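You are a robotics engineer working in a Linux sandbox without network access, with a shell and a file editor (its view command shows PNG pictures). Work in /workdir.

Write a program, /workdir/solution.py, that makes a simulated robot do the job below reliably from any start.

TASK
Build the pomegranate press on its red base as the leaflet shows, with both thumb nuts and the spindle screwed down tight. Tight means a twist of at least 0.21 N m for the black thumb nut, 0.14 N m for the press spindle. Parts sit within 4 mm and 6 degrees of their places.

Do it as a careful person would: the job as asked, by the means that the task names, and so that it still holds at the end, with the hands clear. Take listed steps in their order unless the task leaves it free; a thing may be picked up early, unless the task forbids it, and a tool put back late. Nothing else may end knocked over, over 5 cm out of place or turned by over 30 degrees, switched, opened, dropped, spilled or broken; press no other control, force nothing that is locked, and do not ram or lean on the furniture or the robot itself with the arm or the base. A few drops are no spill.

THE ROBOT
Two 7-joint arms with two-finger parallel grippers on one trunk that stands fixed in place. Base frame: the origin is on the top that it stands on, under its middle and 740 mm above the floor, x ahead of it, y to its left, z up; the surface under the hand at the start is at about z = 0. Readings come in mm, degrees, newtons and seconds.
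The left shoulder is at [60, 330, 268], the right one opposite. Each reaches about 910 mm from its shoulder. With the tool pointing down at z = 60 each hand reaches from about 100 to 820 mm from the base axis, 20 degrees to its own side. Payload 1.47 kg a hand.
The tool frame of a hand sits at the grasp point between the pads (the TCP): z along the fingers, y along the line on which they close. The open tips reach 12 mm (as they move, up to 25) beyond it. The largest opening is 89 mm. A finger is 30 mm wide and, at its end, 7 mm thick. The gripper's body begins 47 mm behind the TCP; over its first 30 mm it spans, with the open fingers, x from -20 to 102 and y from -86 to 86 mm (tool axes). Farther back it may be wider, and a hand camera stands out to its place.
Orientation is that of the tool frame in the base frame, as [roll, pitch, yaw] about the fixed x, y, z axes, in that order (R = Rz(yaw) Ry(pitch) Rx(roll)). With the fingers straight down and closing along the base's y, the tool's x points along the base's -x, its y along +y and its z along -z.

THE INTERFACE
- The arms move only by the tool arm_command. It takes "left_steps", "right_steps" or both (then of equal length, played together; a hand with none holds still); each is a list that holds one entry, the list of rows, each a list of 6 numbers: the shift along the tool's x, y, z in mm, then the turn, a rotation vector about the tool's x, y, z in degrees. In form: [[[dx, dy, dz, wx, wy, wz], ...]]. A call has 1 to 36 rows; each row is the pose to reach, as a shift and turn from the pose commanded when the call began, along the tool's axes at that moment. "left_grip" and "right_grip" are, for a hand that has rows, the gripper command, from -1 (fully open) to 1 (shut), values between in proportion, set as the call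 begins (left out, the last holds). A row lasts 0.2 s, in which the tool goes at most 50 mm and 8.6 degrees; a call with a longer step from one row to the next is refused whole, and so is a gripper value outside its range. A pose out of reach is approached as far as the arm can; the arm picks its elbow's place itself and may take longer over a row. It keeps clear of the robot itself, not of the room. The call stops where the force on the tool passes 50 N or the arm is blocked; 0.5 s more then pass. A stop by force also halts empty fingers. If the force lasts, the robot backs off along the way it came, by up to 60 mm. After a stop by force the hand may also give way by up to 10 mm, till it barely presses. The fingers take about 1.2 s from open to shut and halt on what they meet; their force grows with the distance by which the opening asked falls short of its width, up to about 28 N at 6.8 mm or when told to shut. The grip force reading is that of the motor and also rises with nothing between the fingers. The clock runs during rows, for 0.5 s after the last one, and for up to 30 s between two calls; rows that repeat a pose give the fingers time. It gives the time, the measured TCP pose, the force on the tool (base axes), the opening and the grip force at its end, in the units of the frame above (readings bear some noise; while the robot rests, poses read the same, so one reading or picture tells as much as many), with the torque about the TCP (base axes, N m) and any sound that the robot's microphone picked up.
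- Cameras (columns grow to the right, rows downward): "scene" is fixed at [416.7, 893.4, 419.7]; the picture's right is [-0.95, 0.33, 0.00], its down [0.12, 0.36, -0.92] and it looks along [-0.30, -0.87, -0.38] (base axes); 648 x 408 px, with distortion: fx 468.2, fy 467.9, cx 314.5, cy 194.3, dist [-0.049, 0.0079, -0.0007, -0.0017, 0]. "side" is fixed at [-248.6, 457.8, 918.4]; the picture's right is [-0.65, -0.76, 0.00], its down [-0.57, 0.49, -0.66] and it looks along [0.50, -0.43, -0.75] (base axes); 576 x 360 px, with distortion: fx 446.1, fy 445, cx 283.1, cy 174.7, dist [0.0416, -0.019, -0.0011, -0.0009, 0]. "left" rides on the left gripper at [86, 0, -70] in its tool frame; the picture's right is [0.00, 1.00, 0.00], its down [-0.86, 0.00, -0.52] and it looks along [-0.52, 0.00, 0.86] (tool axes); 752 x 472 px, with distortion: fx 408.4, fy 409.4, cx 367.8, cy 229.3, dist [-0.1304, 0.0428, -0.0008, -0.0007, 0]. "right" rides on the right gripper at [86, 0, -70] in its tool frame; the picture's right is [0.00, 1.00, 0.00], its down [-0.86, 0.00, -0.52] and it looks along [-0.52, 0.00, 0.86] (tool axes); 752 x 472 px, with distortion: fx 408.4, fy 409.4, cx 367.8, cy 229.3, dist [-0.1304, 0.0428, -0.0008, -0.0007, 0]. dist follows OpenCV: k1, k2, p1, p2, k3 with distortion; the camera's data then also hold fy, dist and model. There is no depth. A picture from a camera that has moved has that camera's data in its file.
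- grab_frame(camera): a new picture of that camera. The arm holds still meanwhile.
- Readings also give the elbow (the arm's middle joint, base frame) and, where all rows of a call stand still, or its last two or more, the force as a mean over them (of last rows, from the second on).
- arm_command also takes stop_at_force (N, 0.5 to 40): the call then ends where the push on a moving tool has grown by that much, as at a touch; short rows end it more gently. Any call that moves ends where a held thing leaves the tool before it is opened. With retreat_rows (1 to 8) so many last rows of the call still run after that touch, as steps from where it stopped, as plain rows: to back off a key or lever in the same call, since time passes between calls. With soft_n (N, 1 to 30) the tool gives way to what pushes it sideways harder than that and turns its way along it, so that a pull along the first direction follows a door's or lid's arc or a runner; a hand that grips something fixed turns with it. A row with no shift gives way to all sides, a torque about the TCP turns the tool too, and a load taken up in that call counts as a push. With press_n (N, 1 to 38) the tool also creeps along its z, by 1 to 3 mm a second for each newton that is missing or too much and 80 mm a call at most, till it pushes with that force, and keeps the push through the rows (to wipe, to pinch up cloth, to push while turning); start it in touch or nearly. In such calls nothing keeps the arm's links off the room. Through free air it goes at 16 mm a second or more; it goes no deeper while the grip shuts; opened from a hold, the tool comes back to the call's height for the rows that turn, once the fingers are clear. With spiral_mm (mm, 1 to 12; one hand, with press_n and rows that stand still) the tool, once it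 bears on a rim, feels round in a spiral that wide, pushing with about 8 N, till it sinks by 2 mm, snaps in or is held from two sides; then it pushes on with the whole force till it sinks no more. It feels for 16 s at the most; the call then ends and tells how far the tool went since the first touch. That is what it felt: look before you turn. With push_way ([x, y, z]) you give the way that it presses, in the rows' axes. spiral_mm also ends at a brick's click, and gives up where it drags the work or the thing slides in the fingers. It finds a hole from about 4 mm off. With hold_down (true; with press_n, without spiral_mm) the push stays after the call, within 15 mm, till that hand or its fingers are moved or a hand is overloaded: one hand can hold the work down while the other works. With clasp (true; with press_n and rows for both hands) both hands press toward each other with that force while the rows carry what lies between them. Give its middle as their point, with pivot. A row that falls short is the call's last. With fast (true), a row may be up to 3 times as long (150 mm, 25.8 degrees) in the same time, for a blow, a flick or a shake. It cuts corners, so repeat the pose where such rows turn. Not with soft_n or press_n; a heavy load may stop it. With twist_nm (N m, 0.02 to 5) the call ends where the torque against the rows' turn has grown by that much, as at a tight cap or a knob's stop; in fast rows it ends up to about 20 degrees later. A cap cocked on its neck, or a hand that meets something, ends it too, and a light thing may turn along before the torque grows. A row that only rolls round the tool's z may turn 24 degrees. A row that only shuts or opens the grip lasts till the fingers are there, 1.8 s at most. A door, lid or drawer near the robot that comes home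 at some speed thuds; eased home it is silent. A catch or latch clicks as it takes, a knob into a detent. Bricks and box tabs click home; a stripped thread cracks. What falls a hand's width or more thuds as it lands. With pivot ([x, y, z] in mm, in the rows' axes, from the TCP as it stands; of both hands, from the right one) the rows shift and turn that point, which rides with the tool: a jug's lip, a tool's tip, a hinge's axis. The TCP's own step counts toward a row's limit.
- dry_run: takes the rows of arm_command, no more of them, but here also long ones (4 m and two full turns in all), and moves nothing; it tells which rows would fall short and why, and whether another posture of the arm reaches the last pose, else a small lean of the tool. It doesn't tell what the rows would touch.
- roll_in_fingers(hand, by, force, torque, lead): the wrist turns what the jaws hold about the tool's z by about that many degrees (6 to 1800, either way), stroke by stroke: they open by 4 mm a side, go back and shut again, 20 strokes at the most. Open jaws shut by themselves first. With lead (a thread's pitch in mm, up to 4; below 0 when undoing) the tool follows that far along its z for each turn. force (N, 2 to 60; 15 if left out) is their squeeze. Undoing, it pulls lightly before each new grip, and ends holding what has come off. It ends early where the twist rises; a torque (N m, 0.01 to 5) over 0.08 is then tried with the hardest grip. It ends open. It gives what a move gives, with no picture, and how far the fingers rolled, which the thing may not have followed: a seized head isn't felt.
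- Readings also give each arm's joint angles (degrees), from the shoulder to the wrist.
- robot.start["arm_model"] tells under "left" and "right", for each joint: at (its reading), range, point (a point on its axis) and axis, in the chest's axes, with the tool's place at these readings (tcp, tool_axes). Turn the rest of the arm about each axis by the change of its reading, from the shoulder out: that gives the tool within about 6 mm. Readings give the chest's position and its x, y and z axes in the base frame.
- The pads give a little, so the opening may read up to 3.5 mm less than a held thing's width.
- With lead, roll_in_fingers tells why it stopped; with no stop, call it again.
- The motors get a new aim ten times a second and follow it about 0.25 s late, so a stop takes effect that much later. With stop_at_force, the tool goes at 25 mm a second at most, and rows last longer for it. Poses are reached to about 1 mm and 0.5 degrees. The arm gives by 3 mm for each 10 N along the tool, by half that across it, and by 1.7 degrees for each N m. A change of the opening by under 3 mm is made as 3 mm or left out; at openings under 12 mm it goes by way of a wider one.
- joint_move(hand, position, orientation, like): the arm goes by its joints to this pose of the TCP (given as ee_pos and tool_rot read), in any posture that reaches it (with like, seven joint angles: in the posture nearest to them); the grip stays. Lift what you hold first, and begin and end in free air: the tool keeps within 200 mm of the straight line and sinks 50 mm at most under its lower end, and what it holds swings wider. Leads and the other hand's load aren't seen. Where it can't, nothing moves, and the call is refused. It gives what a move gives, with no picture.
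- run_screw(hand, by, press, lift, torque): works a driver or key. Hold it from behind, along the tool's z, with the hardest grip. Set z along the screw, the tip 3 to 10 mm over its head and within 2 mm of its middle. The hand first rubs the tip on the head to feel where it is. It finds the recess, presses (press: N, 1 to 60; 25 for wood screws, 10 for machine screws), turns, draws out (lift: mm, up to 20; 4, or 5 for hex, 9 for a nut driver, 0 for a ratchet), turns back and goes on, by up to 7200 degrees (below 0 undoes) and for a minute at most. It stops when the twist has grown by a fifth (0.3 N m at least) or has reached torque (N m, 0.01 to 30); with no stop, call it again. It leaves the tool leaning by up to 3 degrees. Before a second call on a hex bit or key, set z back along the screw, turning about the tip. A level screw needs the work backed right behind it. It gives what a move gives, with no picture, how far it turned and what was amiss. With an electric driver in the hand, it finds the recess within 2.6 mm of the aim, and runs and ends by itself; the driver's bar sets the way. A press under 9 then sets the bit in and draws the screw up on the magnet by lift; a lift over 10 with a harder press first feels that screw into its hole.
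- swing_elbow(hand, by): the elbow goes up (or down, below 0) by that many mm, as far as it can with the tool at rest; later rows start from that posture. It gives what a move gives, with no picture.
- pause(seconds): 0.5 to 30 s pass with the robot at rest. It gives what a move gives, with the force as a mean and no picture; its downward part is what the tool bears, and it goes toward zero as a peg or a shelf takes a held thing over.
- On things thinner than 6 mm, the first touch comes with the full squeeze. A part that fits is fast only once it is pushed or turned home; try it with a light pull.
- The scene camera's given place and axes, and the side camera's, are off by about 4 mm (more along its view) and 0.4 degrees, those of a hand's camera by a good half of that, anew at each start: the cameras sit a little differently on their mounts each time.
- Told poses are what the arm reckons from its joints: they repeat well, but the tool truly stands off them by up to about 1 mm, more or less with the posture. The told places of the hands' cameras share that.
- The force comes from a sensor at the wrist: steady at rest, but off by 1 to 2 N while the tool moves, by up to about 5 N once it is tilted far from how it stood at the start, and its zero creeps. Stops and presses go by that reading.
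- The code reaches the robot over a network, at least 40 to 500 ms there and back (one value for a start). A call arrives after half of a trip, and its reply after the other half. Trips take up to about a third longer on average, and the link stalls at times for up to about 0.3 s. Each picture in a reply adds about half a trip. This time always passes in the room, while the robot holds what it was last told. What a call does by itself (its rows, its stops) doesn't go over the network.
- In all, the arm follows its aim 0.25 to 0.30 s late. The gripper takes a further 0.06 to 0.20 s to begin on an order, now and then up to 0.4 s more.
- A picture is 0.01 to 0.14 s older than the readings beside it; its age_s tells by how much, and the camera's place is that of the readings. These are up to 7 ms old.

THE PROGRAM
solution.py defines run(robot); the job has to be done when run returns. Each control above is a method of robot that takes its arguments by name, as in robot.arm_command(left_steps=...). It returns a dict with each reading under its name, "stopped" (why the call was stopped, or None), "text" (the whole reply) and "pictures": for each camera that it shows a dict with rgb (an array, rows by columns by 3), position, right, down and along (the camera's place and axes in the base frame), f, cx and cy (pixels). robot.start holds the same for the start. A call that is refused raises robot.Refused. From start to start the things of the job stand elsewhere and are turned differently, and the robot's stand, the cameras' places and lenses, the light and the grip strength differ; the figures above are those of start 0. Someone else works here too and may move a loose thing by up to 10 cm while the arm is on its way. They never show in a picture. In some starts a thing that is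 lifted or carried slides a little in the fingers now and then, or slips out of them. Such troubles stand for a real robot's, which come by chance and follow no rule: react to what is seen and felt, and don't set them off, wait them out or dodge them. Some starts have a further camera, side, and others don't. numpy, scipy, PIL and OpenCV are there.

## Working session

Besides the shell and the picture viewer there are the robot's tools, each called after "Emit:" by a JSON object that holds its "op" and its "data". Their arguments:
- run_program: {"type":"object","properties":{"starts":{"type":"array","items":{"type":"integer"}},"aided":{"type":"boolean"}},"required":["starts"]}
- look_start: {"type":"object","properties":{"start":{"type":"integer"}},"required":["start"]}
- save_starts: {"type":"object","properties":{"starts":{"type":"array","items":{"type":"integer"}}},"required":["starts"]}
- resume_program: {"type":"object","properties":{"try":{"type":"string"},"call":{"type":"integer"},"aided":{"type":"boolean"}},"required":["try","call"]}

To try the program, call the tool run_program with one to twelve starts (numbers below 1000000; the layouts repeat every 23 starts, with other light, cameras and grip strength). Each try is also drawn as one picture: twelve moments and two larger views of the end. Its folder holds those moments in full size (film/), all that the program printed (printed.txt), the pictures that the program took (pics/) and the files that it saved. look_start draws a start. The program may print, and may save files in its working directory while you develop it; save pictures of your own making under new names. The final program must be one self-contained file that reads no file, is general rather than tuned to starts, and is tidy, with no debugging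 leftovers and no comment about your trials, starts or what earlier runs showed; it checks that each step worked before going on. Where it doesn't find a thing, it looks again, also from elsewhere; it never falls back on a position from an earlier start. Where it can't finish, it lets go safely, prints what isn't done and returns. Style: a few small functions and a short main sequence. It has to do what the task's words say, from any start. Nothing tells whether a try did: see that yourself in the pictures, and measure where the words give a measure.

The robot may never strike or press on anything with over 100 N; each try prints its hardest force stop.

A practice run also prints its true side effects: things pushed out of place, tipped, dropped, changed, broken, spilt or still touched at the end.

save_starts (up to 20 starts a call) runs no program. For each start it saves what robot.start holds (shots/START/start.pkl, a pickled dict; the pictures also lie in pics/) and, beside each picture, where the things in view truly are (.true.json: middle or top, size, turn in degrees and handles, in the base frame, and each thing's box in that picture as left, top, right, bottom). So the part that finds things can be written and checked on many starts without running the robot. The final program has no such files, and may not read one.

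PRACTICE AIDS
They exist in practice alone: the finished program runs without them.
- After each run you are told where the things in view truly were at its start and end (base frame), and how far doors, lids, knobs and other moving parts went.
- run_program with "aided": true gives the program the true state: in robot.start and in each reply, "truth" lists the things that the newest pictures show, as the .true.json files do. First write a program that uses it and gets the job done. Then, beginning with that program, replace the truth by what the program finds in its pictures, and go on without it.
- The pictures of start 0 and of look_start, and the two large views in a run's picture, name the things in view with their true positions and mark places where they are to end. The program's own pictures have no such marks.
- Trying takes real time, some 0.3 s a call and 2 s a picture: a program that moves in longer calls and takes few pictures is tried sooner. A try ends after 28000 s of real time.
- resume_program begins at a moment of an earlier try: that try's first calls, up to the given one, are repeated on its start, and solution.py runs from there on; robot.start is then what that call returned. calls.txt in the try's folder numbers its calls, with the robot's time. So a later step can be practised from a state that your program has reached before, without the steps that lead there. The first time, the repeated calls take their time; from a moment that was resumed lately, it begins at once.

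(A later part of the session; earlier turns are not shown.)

```bash
cd /workdir && ls && wc -l src/* dev/* && cat src/a_geometry.py src/b_parts.py
```

```text
__pycache__
dev
pics
runs
shots
solution.py
src
start0
tmp
   146 src/a_geometry.py
   122 src/b_parts.py
   117 src/c_vision.py
    98 src/d_search.py
   140 src/e_arm.py
    85 src/f_bench.py
   320 src/g_job.py
   141 dev/aided1.py
   170 dev/aided2.py
   220 dev/aided3.py
    95 dev/ba.py
     2 dev/build.sh
    28 dev/cam.py
     8 dev/cams.py
    79 dev/collect.py
     4 dev/data.py
    15 dev/fing.py
    38 dev/fing2.py
    48 dev/hooks.py
    37 dev/kin.py
    32 dev/lib.py
    11 dev/m.py
    18 dev/meas.py
    55 dev/plan_off.py
    10 dev/sheet.py
    10 dev/summ.py
    43 dev/t_dims.py
    15 dev/t_find.py
    17 dev/t_fit.py
    16 dev/t_held.py
    12 dev/t_ov.py
  2152 total
"""Builds the pomegranate press on its base, part by part, guided by the two hand cameras.

Lengths are in mm and angles in degrees. A pose is a 4 x 4 matrix in the robot's base frame.
A part's own frame lies in the middle of its underside, with x along its length and z up.
"""
from dataclasses import dataclass, field

import cv2
import numpy as np
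from numpy.linalg import inv, norm
from scipy.spatial.transform import Rotation


class Trouble(Exception):
    """A step did not work out."""


# ---------------------------------------------------------------- poses

def pose(x=0, y=0, z=0, roll=0, pitch=0, yaw=0):
    T = np.eye(4)
    T[:3, :3] = Rotation.from_euler('xyz', [roll, pitch, yaw], degrees=True).as_matrix()
    T[:3, 3] = x, y, z
    return T


def from_row(row):
    """The pose given by a shift and a rotation vector."""
    T = pose(*row[:3])
    T[:3, :3] = Rotation.from_rotvec(row[3:], degrees=True).as_matrix()
    return T


def to_row(T):
    return np.r_[T[:3, 3], Rotation.from_matrix(T[:3, :3]).as_rotvec(degrees=True)]


def apply(T, points):
    return points @ T[:3, :3].T + T[:3, 3]


def wrap(angle):
    return (angle + 180) % 360 - 180


def heading(T):
    return np.degrees(np.arctan2(-T[0, 1], T[1, 1]))


def tilt(T):
    return np.degrees(np.arccos(min(1, T[2, 2])))


def apart(A, B):
    """The distance between two poses as seen from above."""
    return norm(A[:2, 3] - B[:2, 3])


def raised(T, by):
    return pose(z=by) @ T


def at_height(T, z):
    return raised(T, z - T[2, 3])


def pointing_down(x, y, z, yaw, lean=0):
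    """A hand pose; a lean of 25 makes its camera look straight down."""
    return pose(x, y, z, 0, lean, yaw) @ pose(pitch=180)


# ---------------------------------------------------------------- shapes

def circle(x, radius, z):
    """Edge points, each as a place and a direction."""
    a = np.linspace(0, 2 * np.pi, int(16 + 2 * radius), endpoint=False)
    return np.c_[x + radius * np.cos(a), radius * np.sin(a), z + 0 * a, -np.sin(a), np.cos(a), 0 * a]


def segment(start, end, spacing=2.5):
    way = np.subtract(end, start)
    n = int(norm(way) / spacing) + 1
    return np.c_[start + np.outer((np.arange(n) + .5) / n, way), np.tile(way / norm(way), (n, 1))]


def rectangle(a, b, z):
    corners = [(a, b, z), (-a, b, z), (-a, -b, z), (a, -b, z)]
    return np.vstack([segment(corners[i - 1], corners[i]) for i in range(4)])


def rounded(edges, eye, middle, rounding):
    """Grows a solid's top and bottom edges by their rounding; rounded ones show only in its silhouette."""
    outward = np.cross(edges[:, 3:], eye - edges[:, :3])
    outward *= (np.sign((outward * np.cross(edges[:, 3:], (0, 0, 1))).sum(1)) / norm(outward, axis=1))[:, None]
    edges[:, :3] += rounding * outward
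    return edges[rounding * outward[:, 2] * (edges[:, 2] - middle) >= 0]


def flanks(eye, x, radius, low, high):
    """The two straight sides of an upright cylinder as seen from the eye."""
    toward = np.arctan2(eye[1], eye[0] - x)
    spread = np.arccos(radius / max(radius, np.hypot(eye[1], eye[0] - x)))
    feet = [(x + radius * np.cos(a), radius * np.sin(a)) for a in (toward - spread, toward + spread)]
    return np.vstack([segment((*foot, low), (*foot, high)) for foot in feet])


def sight_lines(points, eye, reach):
    """Samples on the way from each point to the eye, closer together near the point."""
    way = eye - points
    share = np.linspace(0, 1, 60) ** 2 * reach / norm(way, axis=1)[:, None]
    return points[:, None] + way[:, None] * np.minimum(share, 1)[..., None]


@dataclass(eq=False)
class Shape:
    name: str
    colour: str
    patch: tuple                                    # radius and height of a ring that shows this colour
    stands_at: float                                # height of its underside at the start
    cylinders: list = field(default_factory=list)   # x, radius, low, high, rounding
    slabs: list = field(default_factory=list)       # half length, half width, low, high, rounding
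    rims: list = field(default_factory=list)        # x, radius, z

    @property
    def height(self):
        return max(solid[3] for solid in self.cylinders + self.slabs)

    def contains(self, points, skin=.2):
        x, y, z = np.moveaxis(points, -1, 0)
        inside = np.zeros(x.shape, bool)
        for at, radius, low, high, r in self.cylinders:
            inside |= np.max([np.hypot(x - at, y) - radius, low - z, z - high], 0) < -skin - .3 * r
        for a, b, low, high, r in self.slabs:
            inside |= np.max([abs(x) - a, abs(y) - b, low - z, z - high], 0) < -skin - .3 * r
        return inside

    def outline(self, eye):
        """The edge points that face the eye, which is given in the shape's own frame."""
        edges = [circle(*rim) for rim in self.rims]
        for x, radius, low, high, r in self.cylinders:
            edges += [rounded(circle(x, radius - r, z), eye, (low + high) / 2, r) for z in (low + r, high - r)]
            edges += [flanks(eye, x, radius, low + r, high - r)]
        for a, b, low, high, r in self.slabs:
            edges += [rounded(rectangle(a - r, b - r, z), eye, (low + high) / 2, r) for z in (low + r, high - r)]
        edges = np.vstack(edges)
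        return edges[~self.contains(sight_lines(edges[:, :3], eye, 70)).any(1)]


# Ranges of redness, blueness and lightness, as logarithms relative to the table's wood.
COLOURS = {'red': ((0, .15, -3), (3, .7, 1)), 'brass': ((-.4, -3, -2), (.4, -.2, 2)),
           'black': ((-.45, .17, -2), (-.08, .55, -.15)), 'grey': ((-.45, .15, -1.6), (-.08, .55, .3)),
           'white': ((-.45, .15, -.6), (-.08, .55, 2)), 'brown': ((-.12, .05, -1.5), (.3, .35, -.1))}

ROD, ROD_TOP = 78, 194
BASE = Shape('base', 'red', (44, 20), 0, [(x, 3.85, 20, 191, .1) for x in (-ROD, ROD)], [(105, 57.5, 0, 20, 3)],
             [(x, 3, ROD_TOP) for x in (-ROD, ROD)])
BEAKER = Shape('juice beaker', 'grey', (15, 52), 0, [(0, 27.9, 1.6, 52, 0)], [], [(0, 26.4, 52)])
BLACK = Shape('black spacer', 'black', (7, 66), 9, [(0, 10.9, 0, 66, 0)], [], [(0, 4.5, 66)])
BRASS = Shape('brass spacer', 'brass', (6.2, 78), 9, [(0, 7.9, 0, 78, 0)], [], [(0, 4.45, 78)])
BRIDGE = Shape('funnel bridge', 'white', (28, 10), 13, [(0, 34.95, 0, 10, 0)], [(91.8, 13.75, .5, 8.8, 0)],
               [(0, 21.75, 10), (-ROD, 5, 8.8), (ROD, 5, 8.8)])
SPOUT = Shape('drip spout', 'white', (15, 44), 12, [(0, 29.9, 27, 44, 0)], [], [(0, 27.75, 44)])
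BASKET = Shape('seed basket', 'red', (15, 50), 0, [(0, 25.85, 1.6, 50, 0)], [], [(0, 24.2, 50)])
PLUNGER = Shape('plunger', 'brown', (11, 34), 0, [(0, 22.4, 1.6, 7, 0), (0, 12.35, 7, 34, 0)], [], [(0, 9.3, 34)])
CROSSBAR = Shape('crossbar', 'brass', (9, 14.5), 14, [], [(91.9, 13.9, 0, 14, 0)],
                 [(0, 12.45, 14.5), (0, 5.55, 14.5), (-ROD, 4.85, 14), (ROD, 4.85, 14)])
NUT = Shape('thumb nut', 'black', (8, 18), 0, [(0, 15.1, -1, 17.3, 3.2)], [], [(0, 13.1, 18)])
SPINDLE = Shape('spindle', 'black', (4, 67), 12, [(0, 5, 0, 29, 1), (0, 10.5, 27.5, 32, 1), (0, 6.5, 31, 52, .1)],
                [(28, 7.85, 49.6, 67, 4.4)])
CROWN = Shape('mill crown', 'white', (15, 50), 0, [(0, 27, 0, 50, 3)], [], [(0, 3.5, 50)])


@dataclass(eq=False)
class Thing:
    shape: Shape
    pose: np.ndarray


@dataclass(eq=False)
class Step:
    shape: Shape
    along: float                    # its place along the base
    entry: float                    # height of its underside as it meets what it goes onto or into
    seat: float                     # height of its underside in the end
    grip_height: float
    width: float
    leans: tuple = (0, -15, -30)    # leans of the hand to choose from
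    yaws: tuple = ()                # turns of the hand on the part to choose from; any if empty
    onto: Shape = None              # the part that it must be centred on, if not the base
    pitch: float = 0
    torque: float = 0               # N m


RING_YAWS = tuple(end + side * off for end in (0, 180) for side in (-1, 1) for off in (20, 25, 30, 35))
STEPS = [
    Step(BEAKER, 0, 30, 20, 36, 56),
    *(Step(BLACK, x, ROD_TOP, 20, 54, 22, leans=(-38,)) for x in (-ROD, ROD)),
    Step(BRIDGE, 0, ROD_TOP, 85, 8.6, 70, leans=(0, -6, -12, -18), yaws=RING_YAWS),
    Step(SPOUT, 0, 95, 69, 41, 60, onto=BRIDGE),
    Step(BASKET, 0, 113, 99, 36, 52, onto=SPOUT),
    Step(PLUNGER, 0, 149, 131, 33, 25, onto=BASKET),
    *(Step(BRASS, x, ROD_TOP, 94, 66, 16) for x in (-ROD, ROD)),
    Step(CROSSBAR, 0, ROD_TOP, 172, 10, 28, leans=(0, -6, -12, -18), yaws=(0, 180)),
    *(Step(NUT, x, ROD_TOP, 186, 15, 30, leans=(0,), pitch=1.25, torque=.38) for x in (-ROD, ROD)),
    Step(SPINDLE, 0, 186.5, 159, 62, 56, leans=(0,), yaws=(90, 270), onto=CROSSBAR, pitch=1.5, torque=.32),
]
THREAD_TURN = 2100                  # about how far the nuts and the spindle turn from first touch to tight


# ---------------------------------------------------------------- the gripper

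CAMERA = pose(86, 0, -70, pitch=-31.13) @ pose(yaw=90)


def fingertip(opening):
    """How far the fingertips reach beyond the TCP."""
    return np.sqrt(55 ** 2 - (opening / 2 - 9) ** 2) - 30


def finger_boxes(opening):
    """Boxes in the tool frame, each as the low and high ends of x, y and z."""
    a, t = opening / 2, fingertip(opening)
    one = np.array([(-15, 15, a, a + 7, t - 11, t), (-15, 15, a, a + 14, t - 40, t - 11),
                    (-15, 15, a, a + 26, t - 60, t - 35), (-15, 15, 0, a + 45, t - 85, t - 60)])
    return np.vstack([one, one[:, [0, 1, 3, 2, 4, 5]] * [1, 1, -1, -1, 1, 1]])


def finger_edges(opening):
    t, edges = fingertip(opening), []
    for side in (-1, 1):
        pad, back, knuckle = (side * (opening / 2 + d) for d in (.16, 7.05, 13.83))
        edges += [segment((15.39, pad + 2.5 * side, t - 1.67), (15.39, back - .7 * side, t - 1.67), .8),
                  segment((12, pad, t - .52), (-11, pad, t - .52), 1.5),
                  segment((15.39, back, t - 3), (15.39, back, t - 16), 1.1),
                  segment((-15.08, pad, t - 4), (-15.08, pad, t - 32), 1.8),
                  segment((7.61, knuckle, t - 16), (7.61, knuckle, t - 32), 1.6)]
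    return np.vstack(edges)


def pads(opening):
    """The middle of the gripping faces, in the tool frame."""
    return pose(z=fingertip(opening) - 10)


def hand_boxes(opening):
    body = [(-21, 30, -50, 50, -82, -47), (-37, 37, -50, 50, -150, -82), (-56, -33, -16, 16, -118, -82),
            (74, 110, -16, 16, -101, -65), (30, 92, -10, 10, -117, -101), (-45, 45, -45, 45, -310, -150)]
    return np.vstack([finger_boxes(opening), body])


def post(x, y, radius, low, high):
    """Points on an upright cylinder."""
    rings = [circle(x, radius, z)[::3, :3] + (0, y, 0) for z in np.arange(high, low, -max(8, radius / 3))]
    return np.vstack(rings + [(x, y, high)])


def surface(thing):
    posts = [post(x, 0, radius, low, high) for x, radius, low, high, _ in thing.shape.cylinders]
    slabs = [rectangle(a, b, high)[::3, :3] for a, b, _, high, _ in thing.shape.slabs]
    return apply(thing.pose, np.vstack(posts + slabs))


def clearance(T, boxes, obstacles):
    """The distance from boxes at pose T to the nearest obstacle point, up to 20 mm; below 0 if they overlap."""
    points = apply(inv(T), obstacles)
    points = points[((points > boxes[:, ::2].min(0) - 20) & (points < boxes[:, 1::2].max(0) + 20)).all(1), None]
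    outside = np.maximum(boxes[:, ::2] - points, points - boxes[:, 1::2])
    return (norm(outside.clip(0), axis=2) + outside.max(2).clip(None, 0)).min(initial=20)
```

```bash
cd /workdir && cat src/c_vision.py src/d_search.py
```

```text
# ---------------------------------------------------------------- vision

SEEN = .38      # the share of a thing's edges that must show for it to count as there
CELL = 1.25
TABLE_X, TABLE_Y = np.arange(-80, 620, CELL), np.arange(-520, 640, CELL)


def carried(T, edges):
    return np.c_[apply(T, edges[:, :3]), edges[:, 3:] @ T[:3, :3].T]


class View:
    """A picture from a hand camera."""

    def __init__(self, picture, hand, mount, opening):
        self.lens, self.hand, self.wood = picture, hand, None
        self.camera = hand @ mount
        self.eye = self.camera[:3, 3]
        self.image = cv2.GaussianBlur(picture['rgb'].astype(np.float32), (0, 0), .7)
        self.free = np.pad(np.ones(np.subtract(self.image.shape[:2], 8), np.uint8), 4)
        for box in finger_boxes(opening) if opening else ():
            corners = np.array(np.meshgrid(*box.reshape(3, 2))).reshape(3, -1).T
            cv2.fillConvexPoly(self.free, cv2.convexHull(self.pixels(apply(hand, corners)).astype(np.int32)), 0)

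    def pixels(self, points):
        local = apply(inv(self.camera), points)
        x, y = np.moveaxis(local[..., :2] / np.maximum(local[..., 2:], 1), -1, 0)
        k1, k2, p1, p2, k3 = self.lens['dist']
        r = np.minimum(x * x + y * y, 3)
        bend = 1 + r * (k1 + r * (k2 + r * k3))
        u = x * bend + 2 * p1 * x * y + p2 * (r + 2 * x * x)
        v = y * bend + 2 * p2 * x * y + p1 * (r + 2 * y * y)
        return np.stack([self.lens['f'] * u + self.lens['cx'], self.lens['fy'] * v + self.lens['cy']], -1).clip(-1e4, 1e4)

    def edge_pixels(self, edges):
        """Where edge points show in the picture, and the way across the edge there."""
        at = self.pixels(edges[..., :3])
        across = (self.pixels(edges[..., :3] + .1 * edges[..., 3:]) - at)[..., ::-1] * (1, -1)
        return at, across / (norm(across, axis=-1, keepdims=True) + 1e-9)

    def shows(self, points):
        return sample(self.free, self.pixels(points), cv2.INTER_NEAREST) > 0

    def table_colour(self):
        points = np.mgrid[100:420:8, -400:450:8, 0:1].reshape(3, -1).T
        return np.median(sample(self.image, self.pixels(points[self.shows(points)])), 0) + 2

    def nearest_edges(self, at, across, reach):
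        """For each pixel, the offset of the best edge across it, and how distinct that edge is (0 to 1)."""
        steps = np.arange(-reach - 1, reach + 1.01, .25)
        line = at[:, None] + steps[:, None] * across[:, None]
        along = across[:, None, ::-1] * (1, -1)
        before, middle, after = (sample(self.image, line + k * along) for k in (-1, 0, 1))
        profile = (before + middle + after) / 3
        slope = norm(profile[:, 4:] - profile[:, :-4], axis=2)
        peak = (slope[:, 1:-1] >= slope[:, 2:]) & (slope[:, 1:-1] > slope[:, :-2])
        k = np.argmax(peak * slope[:, 1:-1] * np.exp(-(steps[3:-3] / reach) ** 2), 1)
        i = np.arange(len(k))
        left, top, right = slope[i, k], slope[i, k + 1], slope[i, k + 2]
        offset = steps[k + 3] + .125 * (left - right) / np.minimum(left - 2 * top + right, -1e-6)
        askew = norm((after - before)[i, k + 3], axis=1)
        return offset.clip(-reach, reach), peak[i, k] * top ** 2 / (top ** 2 + askew ** 2 + 16)


def sample(image, at, method=cv2.INTER_CUBIC):
    rows = at.astype(np.float32).reshape(len(at), -1, 2)
    chunks = [cv2.remap(image, rows[i:i + 30000], None, method) for i in range(0, len(rows), 30000)]
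    return np.concatenate(chunks).reshape(at.shape[:-1] + image.shape[2:])


def seen_edges(view, shape, T, others=()):
    """The edges of a shape at pose T that neither the fingers nor the other things hide."""
    edges = shape.outline(apply(inv(T), view.eye))
    points = apply(T, edges[:, :3])
    seen = view.shows(points)
    lines = sight_lines(points, view.eye, 300)
    for other in others:
        seen &= ~other.shape.contains(apply(inv(other.pose), lines), -.5).any(1)
    return edges[seen]


def fit(views, edges_of, guess, spread, reaches=(8, 5, 3, 2, 1.5)):
    """Moves a pose until its edges lie on those in the pictures.

    spread tells how far the guess may be off, as a shift and turn along its own axes.
    Returns the pose and the share of the edges that the pictures bear out.
    """
    T, prior = guess, np.diag(1 / np.square(spread))
    for reach in reaches:
        found = []
        for view in views:
            edges = edges_of(view, T)
            if len(edges):
                at, across = view.edge_pixels(carried(T, edges))
                slopes = [((view.pixels(apply(T @ from_row(d / 1000), edges[:, :3])) - at) * across).sum(1) * 1000
                          for d in np.eye(6)]
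                found.append(np.column_stack([*view.nearest_edges(at, across, reach), *slopes]))
        if sum(map(len, found)) < 15:
            return guess, 0
        found = np.vstack(found)
        offset, strength, J, step = found[:, 0], found[:, 1], found[:, 2:], np.zeros(6)
        for _ in range(6):
            weight = strength / (1 + ((offset - J @ step) * 4 / reach) ** 2)
            step = np.linalg.solve(J.T @ (J * weight[:, None]) + prior,
                                   J.T @ (weight * offset) - prior @ to_row(inv(guess) @ T))
        T = T @ from_row(step)
    return T, np.mean(strength * (abs(offset - J @ step) < 1.2))


def camera_mount(picture, opening):
    """The camera's true place on the hand, from where the open fingers show."""
    view = View(picture, np.eye(4), CAMERA, 0)
    edges = carried(inv(CAMERA), finger_edges(opening))
    T, _ = fit([view], lambda *_: edges, CAMERA, (3, 3, 3, .3, .3, .3), (25, 20, 12, 8, 4, 2, 2))
    return CAMERA @ inv(T) @ CAMERA


def edge_directions(image, blur):
    """The doubled angle of the edge at each pixel, as a vector that is about 1 long on clear edges."""
    x, y = cv2.Sobel(image, -1, 1, 0, scale=.125), cv2.Sobel(image, -1, 0, 1, scale=.125)
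    xx, yy, xy = (cv2.GaussianBlur(cv2.transform(a, np.ones((1, 3))), (0, 0), blur) for a in (x * x, y * y, x * y))
    return np.dstack([xx - yy, 2 * xy]) / (xx + yy + 12 / blur)[..., None]


def doubled(across):
    x, y = np.moveaxis(across, -1, 0)
    return np.stack([x * x - y * y, 2 * x * y], -1)


def correlate(plane, edges, weights):
    """The weighted mean of a map over the given edge points, for every place that they can be shifted to."""
    cells = np.round(edges[:, 1::-1] / CELL).astype(int)
    half = abs(cells).max()
    kernel = np.zeros((2 * half + 1,) * 2)
    np.add.at(kernel, tuple((cells + half).T), weights / len(edges))
    return cv2.filter2D(np.float32(plane), -1, kernel)


def map_from_above(views, shape):
    """Edge directions and the shape's colour over the table, at the height of the shape's top face."""
    x, y = (axis.reshape(-1, 8).mean(1) for axis in (TABLE_X, TABLE_Y))
    grid = np.dstack(np.broadcast_arrays(x, y[:, None], shape.stands_at + shape.patch[1]))
    total = 0
    for view in views:
        at = cv2.resize(np.float32(view.pixels(grid)), None, fx=8, fy=8)
        seen, image = sample(view.free, at, cv2.INTER_NEAREST), sample(view.image, at, cv2.INTER_LINEAR)
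        tone = cv2.transform(cv2.log((image + 2) / view.wood), np.array([(1., -1, 0), (0, -1, 1), (0, 1, 0)]))
        coloured = cv2.inRange(tone, *COLOURS[shape.colour]) > 0
        total = total + np.dstack([edge_directions(image, .7), coloured, seen]) * seen[..., None]
    return total[..., :2] / (total[..., 3:] + .01), total[..., 2] / (total[..., 3] + .01)


def match_from_above(views, shape):
    """For each place on the table, how well the shape's top face matches the pictures there, and at which yaw."""
    directions, coloured = map_from_above(views, shape)
    top = shape.outline(np.array([0, .1, 1e4]))
    top = top[abs(top[:, 2] - shape.patch[1]) < 5]
    best, best_yaw = np.zeros((2, *coloured.shape), np.float32)
    for yaw in np.arange(-180, 0, 200 / shape.slabs[0][0] if shape.slabs else 180):
        edges = carried(pose(yaw=yaw), top)
        score = sum(correlate(directions[..., i], edges, -doubled(edges[:, 3:5])[:, i]) for i in (0, 1))
        best_yaw[score > best] = yaw
        best = np.maximum(best, score)
    within = correlate(coloured, circle(0, *shape.patch), 1)
    around = correlate(coloured, circle(0, norm(top[:, :2], axis=1).max() + 8, 0), 1)
    return best * np.minimum(within / .6, 1) * (1 - around / 2), best_yaw


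def find(views, shape, how_many, known):
    """Up to so many things of this shape that stand upright somewhere clear of the known ones."""
    score, yaw = match_from_above(views, shape)
    found, tried = [], [thing.pose for thing in known]
    while len(found) < how_many:
        for T in tried:
            score[np.hypot(TABLE_X - T[0, 3], TABLE_Y[:, None] - T[1, 3]) < 24] = 0
        row, column = np.unravel_index(score.argmax(), score.shape)
        if score[row, column] < .45:
            break
        tried.append(pose(TABLE_X[column], TABLE_Y[row], shape.stands_at, yaw=yaw[row, column]))
        T, quality = fit_upright(views, shape, tried[-1], known)
        if quality > SEEN:
            found.append(Thing(shape, T))
    return found


def fit_shape(views, shape, guess, spread, others):
    return fit(views, lambda view, T: seen_edges(view, shape, T, others), guess, spread)


def fit_upright(views, shape, guess, others):
    return fit_shape(views, shape, guess, (3, 3, .7, .01, .01, 3 if shape.slabs else .01), others)


def fit_held(view, shape, guess, grip):
    """The pose of a held part, which may have slid between the pads or swivelled about the line joining them."""
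    local = inv(grip) @ guess
    spread = (2, .5, 2, .5, 3, 3 if shape in (BRIDGE, SPINDLE) else .5)

    def refine(start):
        return fit([view], lambda _, T: carried(local, seen_edges(view, shape, T @ local)), start, spread,
                   (10, 6, 4, 3, 2, 2))

    edges = carried(local, seen_edges(view, shape, guess))[::2]
    slips = [grip @ pose(x, 0, z, pitch=pitch, yaw=yaw) for yaw in ((-6, -3, 0, 3, 6) if shape is BRIDGE else (0,))
             for x in range(-6, 7, 3) for z in range(-6, 10, 3) for pitch in range(-36, 37, 3)]
    at, across = view.edge_pixels(np.array([carried(T, edges) for T in slips]))
    scores = (sample(edge_directions(view.image, 3), at) * doubled(across)).sum(2).mean(1)
    T, quality = refine(grip)
    for k in np.argsort(-scores)[:5]:
        other, its_quality = refine(slips[k])
        if its_quality > quality + .1:
            T, quality = other, its_quality
    return T @ local, quality
```

```bash
cd /workdir && cat src/e_arm.py src/f_bench.py
```

```text
# ---------------------------------------------------------------- the arms

PARKED = {'left': pointing_down(165, 715, 330, 165), 'right': pointing_down(400, -520, 330, 60)}
CLEAR_HEIGHT = 290


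class Arm:
    def __init__(self, robot, side):
        self.robot, self.side, self.reading = robot, side, robot.start
        model, chest = robot.start['arm_model'][side], np.array(robot.start['chest position'])
        self.model_angles, self.model_tool = np.array(model['at']), np.array(model['tool_axes']).T
        self.model_points, self.model_tcp = model['point'] + chest, model['tcp'] + chest
        self.model_axes = model['axis'] / norm(model['axis'], axis=1)[:, None]
        self.shoulder, self.sense = self.model_points[0, :2], np.sign(self.model_axes[0, 2])
        self.aim, self.mount, self.wood = self.pose, None, None

    def read(self, name):
        return self.reading[f'{self.side}_{name}']

    @property
    def pose(self):
        return pose(*self.read('ee_pos'), *self.read('tool_rot'))

    @property
    def wrist(self):
        """The last joint's angle; it grows as the hand screws something in."""
        return self.sense * self.read('joint angles')[6]

    def polar(self, T):
        x, y = T[:2, 3] - self.shoulder
        return np.hypot(x, y), np.degrees(np.arctan2(y, x))

    def forward(self, angles):
        """The tool's place and rotation, and a point on and the direction of each joint's axis."""
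        R, shift, points, axes = np.eye(3), np.zeros(3), [], []
        turns = Rotation.from_rotvec(self.model_axes * (angles - self.model_angles)[:, None], degrees=True).as_matrix()
        for point, axis, turn in zip(self.model_points, self.model_axes, turns):
            points.append(R @ point + shift)
            axes.append(R @ axis)
            shift, R = R @ (point - turn @ point) + shift, R @ turn
        return R @ self.model_tcp + shift, R @ self.model_tool, np.array(points), np.array(axes)

    def angles_for(self, T):
        """Joint angles for a hand pose with the elbow straight up, or None."""
        bearing = self.polar(T @ pose(z=-270))[1]
        angles = np.array([self.sense * bearing, -20, 0, 120, 0, 70, self.sense * wrap(bearing - heading(T) + 180)])
        for _ in range(25):
            tcp, R, points, axes = self.forward(angles)
            error = np.r_[(T[:3, 3] - tcp) / 300, Rotation.from_matrix(T[:3, :3] @ R.T).as_rotvec()]
            if norm(error) < 1e-3:
                return np.r_[angles[:6], wrap(angles[6])]
            J = np.vstack([np.cross(axes, tcp - points).T / 300, axes.T]) * (1, 1, 0, 1, 1, 1, 1)
            step = np.degrees(J.T @ np.linalg.solve(J @ J.T + 1e-4 * np.eye(6), error))
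            angles += step * min(1, 25 / abs(step).max())
        return None

    def slack(self, T):
        """How many degrees the joints have to spare at a hand pose; below 0 if it is out of reach."""
        q = self.angles_for(T)
        if q is None:
            return -99
        return min(4 * (181 - q[3]), q[3] - 25, 100 - abs(q[4]), q[5] - 12, 160 - q[5], 165 - abs(q[6]))

    def follow(self, path, **options):
        """Goes through the poses and tells whether it got to the last one."""
        for i in range(0, len(path), 36):
            rows = [to_row(inv(self.aim) @ T).tolist() for T in path[i:i + 36]]
            self.reading = self.robot.arm_command(**{f'{self.side}_steps': [rows]}, **options)
            short = self.reading['stopped'] or 'out of reach' in self.reading['text']
            self.aim = self.pose if short or 'press_n' in options else path[i:i + 36][-1]
            if short:
                return False
        return True

    def move(self, T, step=35, **options):
        row = to_row(inv(self.aim) @ T)
        n = int(max(norm(row[:3]) / step, norm(row[3:]) / 8)) + 1
        return self.follow([self.aim @ from_row(row * (k + 1) / n) for k in range(n)], **options)

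    def roll(self, angle, step, **options):
        n = int(np.ceil(abs(angle) / step))
        return self.follow([self.aim @ pose(yaw=angle * (k + 1) / n) for k in range(n)], **options)

    def arcs(self, T):
        """Some ways round the shoulder to a hand pose that leans as the hand does now."""
        start, end = np.array([*self.polar(self.aim), self.aim[2, 3], 0]), np.array([*self.polar(T), T[2, 3], 0])
        twist = wrap(heading(T) - heading(self.aim)) - (end[1] - start[1])
        angles = self.angles_for(T)
        end[3] = twist + 360 * round((self.wrist - (0 if angles is None else self.sense * angles[6]) - twist) / 360)
        middle = (start + end)[:3] / 2
        for stops in ([], [(*middle, 0)], [(*middle, end[3])], [(380, *start[1:]), (380, *end[1:])]):
            path = []
            for a, b in zip([start, *stops], [*stops, end]):
                radial, bearing, up, turn = np.subtract(b, a)
                n = int(max(abs(bearing + turn) / 8, norm([radial, np.radians(bearing) * max(a[0], b[0]), up]) / 35)) + 1
                for r, bearing, z, turn in np.linspace(a, b, n + 1)[1:]:
                    path.append(pose(yaw=bearing - start[1] + turn) @ self.aim)
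                    path[-1][:3, 3] = *(self.shoulder + pose(yaw=bearing)[:2, 0] * r), z
            yield path

    def swing(self, T, obstacles):
        """Goes round the shoulder to a hand pose, by the way that leaves most room."""
        boxes = hand_boxes(self.read('grip_width'))
        path = max(self.arcs(T), key=lambda way: min(min(self.slack(P), clearance(P, boxes, obstacles), 12) for P in way))
        return self.follow(path) and self.move(T)

    def jump(self, T):
        """Takes the empty hand up, and then to a pose high above the table."""
        if self.aim[2, 3] < CLEAR_HEIGHT - 20:
            self.move(at_height(self.aim, CLEAR_HEIGHT))
        if norm(to_row(inv(self.aim) @ T)) < 3:
            return
        angles = self.angles_for(T)
        like = {} if angles is None else {'like': np.r_[angles[:6], angles[6].clip(-170, 170)].tolist()}
        turn = Rotation.from_matrix(T[:3, :3]).as_euler('xyz', degrees=True)
        try:
            self.reading = self.robot.joint_move(hand=self.side, position=T[:3, 3].tolist(), orientation=turn.tolist(), **like)
            self.aim = self.pose if self.reading['stopped'] else T
        except self.robot.Refused:
            self.swing(T, np.zeros((0, 3)))
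        if norm(self.pose[:3, 3] - T[:3, 3]) > 10:
            raise Trouble(f'the {self.side} arm did not get where it was sent')

    def grip(self, opening):
        self.follow([self.aim], **{f'{self.side}_grip': float(np.clip(1 - 2 * opening / 89, -1, 1))})

    def look(self):
        """Lets the arm settle and takes a picture. The first must show the open fingers over the table."""
        self.robot.pause(seconds=.5)
        self.reading = self.robot.grab_frame(camera=self.side)
        self.aim, picture, opening = self.pose, self.reading['pictures'][self.side], self.read('grip_width')
        if self.mount is None:
            self.mount = camera_mount(picture, opening)
        view = View(picture, self.pose, self.mount, opening)
        if self.wood is None:
            self.wood = view.table_colour()
        view.wood = self.wood
        return view


# ---------------------------------------------------------------- the bench

SURVEY = {'right': [(220, 0, 150), (420, 0, 130), (230, -200, 150), (380, -300, 90)],
          'left': [(220, 130, 180), (420, 150, 180), (350, 370, 180)]}
SURVEY_SHIFTS = [(0, 0), (45, 40), (-30, -45)]
SEARCH_ORDER = [BRIDGE, CROSSBAR, SPOUT, BASKET, BLACK, BRASS, PLUNGER, NUT, SPINDLE, BEAKER]
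TRUNK = np.vstack([post(0, 0, 58, 0, 80), post(35, 0, 42, 0, 115), post(0, 0, 30, 0, 500)])


class Bench:
    """The two arms and what is known to stand on the table."""

    def __init__(self, robot):
        self.arms = [Arm(robot, 'right'), Arm(robot, 'left')]
        self.todo, self.base, self.built, self.loose = list(STEPS), None, [], []
        self.surveys, self.inspector = 0, None

    def other(self, arm):
        return self.arms[arm is self.arms[0]]

    def use(self, arm):
        """Sends the other arm out of the way."""
        self.other(arm).jump(PARKED[self.other(arm).side])

    def things(self, without=None):
        return [thing for thing in [self.base, *self.built, *self.loose] if thing is not without]

    def obstacles(self, arm, without=None):
        """Points to keep clear of. The leaflet leans back from behind the farthest thing in front of the base."""
        x, y = self.base.pose[:2, 3]
        foot = max([x + 100] + [thing.pose[0, 3] for thing in self.loose if abs(thing.pose[1, 3] - y) < 190]) + 35
        leaflet = [(foot + .72 * z, y + aside, z + 5) for z in range(0, 270, 15) for aside in range(-260, 270, 20)]
        columns = [post(*arm.shoulder, 60, 0, 330), post(*self.other(arm).shoulder, 60, 0, 180),
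                   post(*self.other(arm).shoulder, 150, 180, 700)]
        return np.vstack([TRUNK, leaflet, *columns, *map(surface, self.things(without))])

    def move_press(self, T):
        shift = T @ inv(self.base.pose)
        for thing in [self.base, *self.built]:
            thing.pose = shift @ thing.pose

    def check_press(self, views, held=()):
        """Refines where the base is, and tells whether it is still about there."""
        T, quality = fit_shape(views, BASE, self.base.pose, (2, 2, 1, .1, .1, .7), [*self.built, *held])
        if quality > SEEN:
            self.move_press(T)
        return quality > SEEN

    def survey(self):
        """Looks over the table with both hands, from other places each time, and finds the base and loose parts."""
        dx, dy = SURVEY_SHIFTS[self.surveys % len(SURVEY_SHIFTS)]
        self.surveys, self.inspector, views = self.surveys + 1, None, []
        for arm in self.arms[::-1]:
            self.use(arm)
            for x, y, yaw in SURVEY[arm.side]:
                arm.jump(pointing_down(x + dx, y + dy, 300, yaw, 25))
                views.append(arm.look())
        if not (self.base and self.check_press(views)):
            self.find_press(views)
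        self.loose = []
        for shape in SEARCH_ORDER:
            wanted = sum(step.shape is shape for step in self.todo)
            self.loose += find(views, shape, wanted, self.things()) if wanted else []
        self.loose += find(views, CROWN, 2, self.things())

    def find_press(self, views):
        found = find(views, BASE, 1, [])
        if not found:
            raise Trouble('the base is not in sight')
        self.base = self.base or found[0]
        self.move_press(min((found[0].pose @ pose(yaw=yaw) for yaw in (0, 180)),
                            key=lambda T: abs(wrap(heading(T) - heading(self.base.pose)))))

    def inspect(self, arm, held=()):
        """Looks at the press from above, across its length, with the hand that is to work on it."""
        self.use(arm)
        poses = [pointing_down(*self.base.pose[:2, 3], 300, heading(self.base.pose) + yaw, 8) for yaw in (90, -90, 60, -60)]
        arm.jump(max(poses, key=lambda T: min(arm.slack(T), 10)))
        view = arm.look()
        if not self.check_press([view], held):
            raise Trouble('the base is not where it was')
        self.inspector = arm
        return view
```

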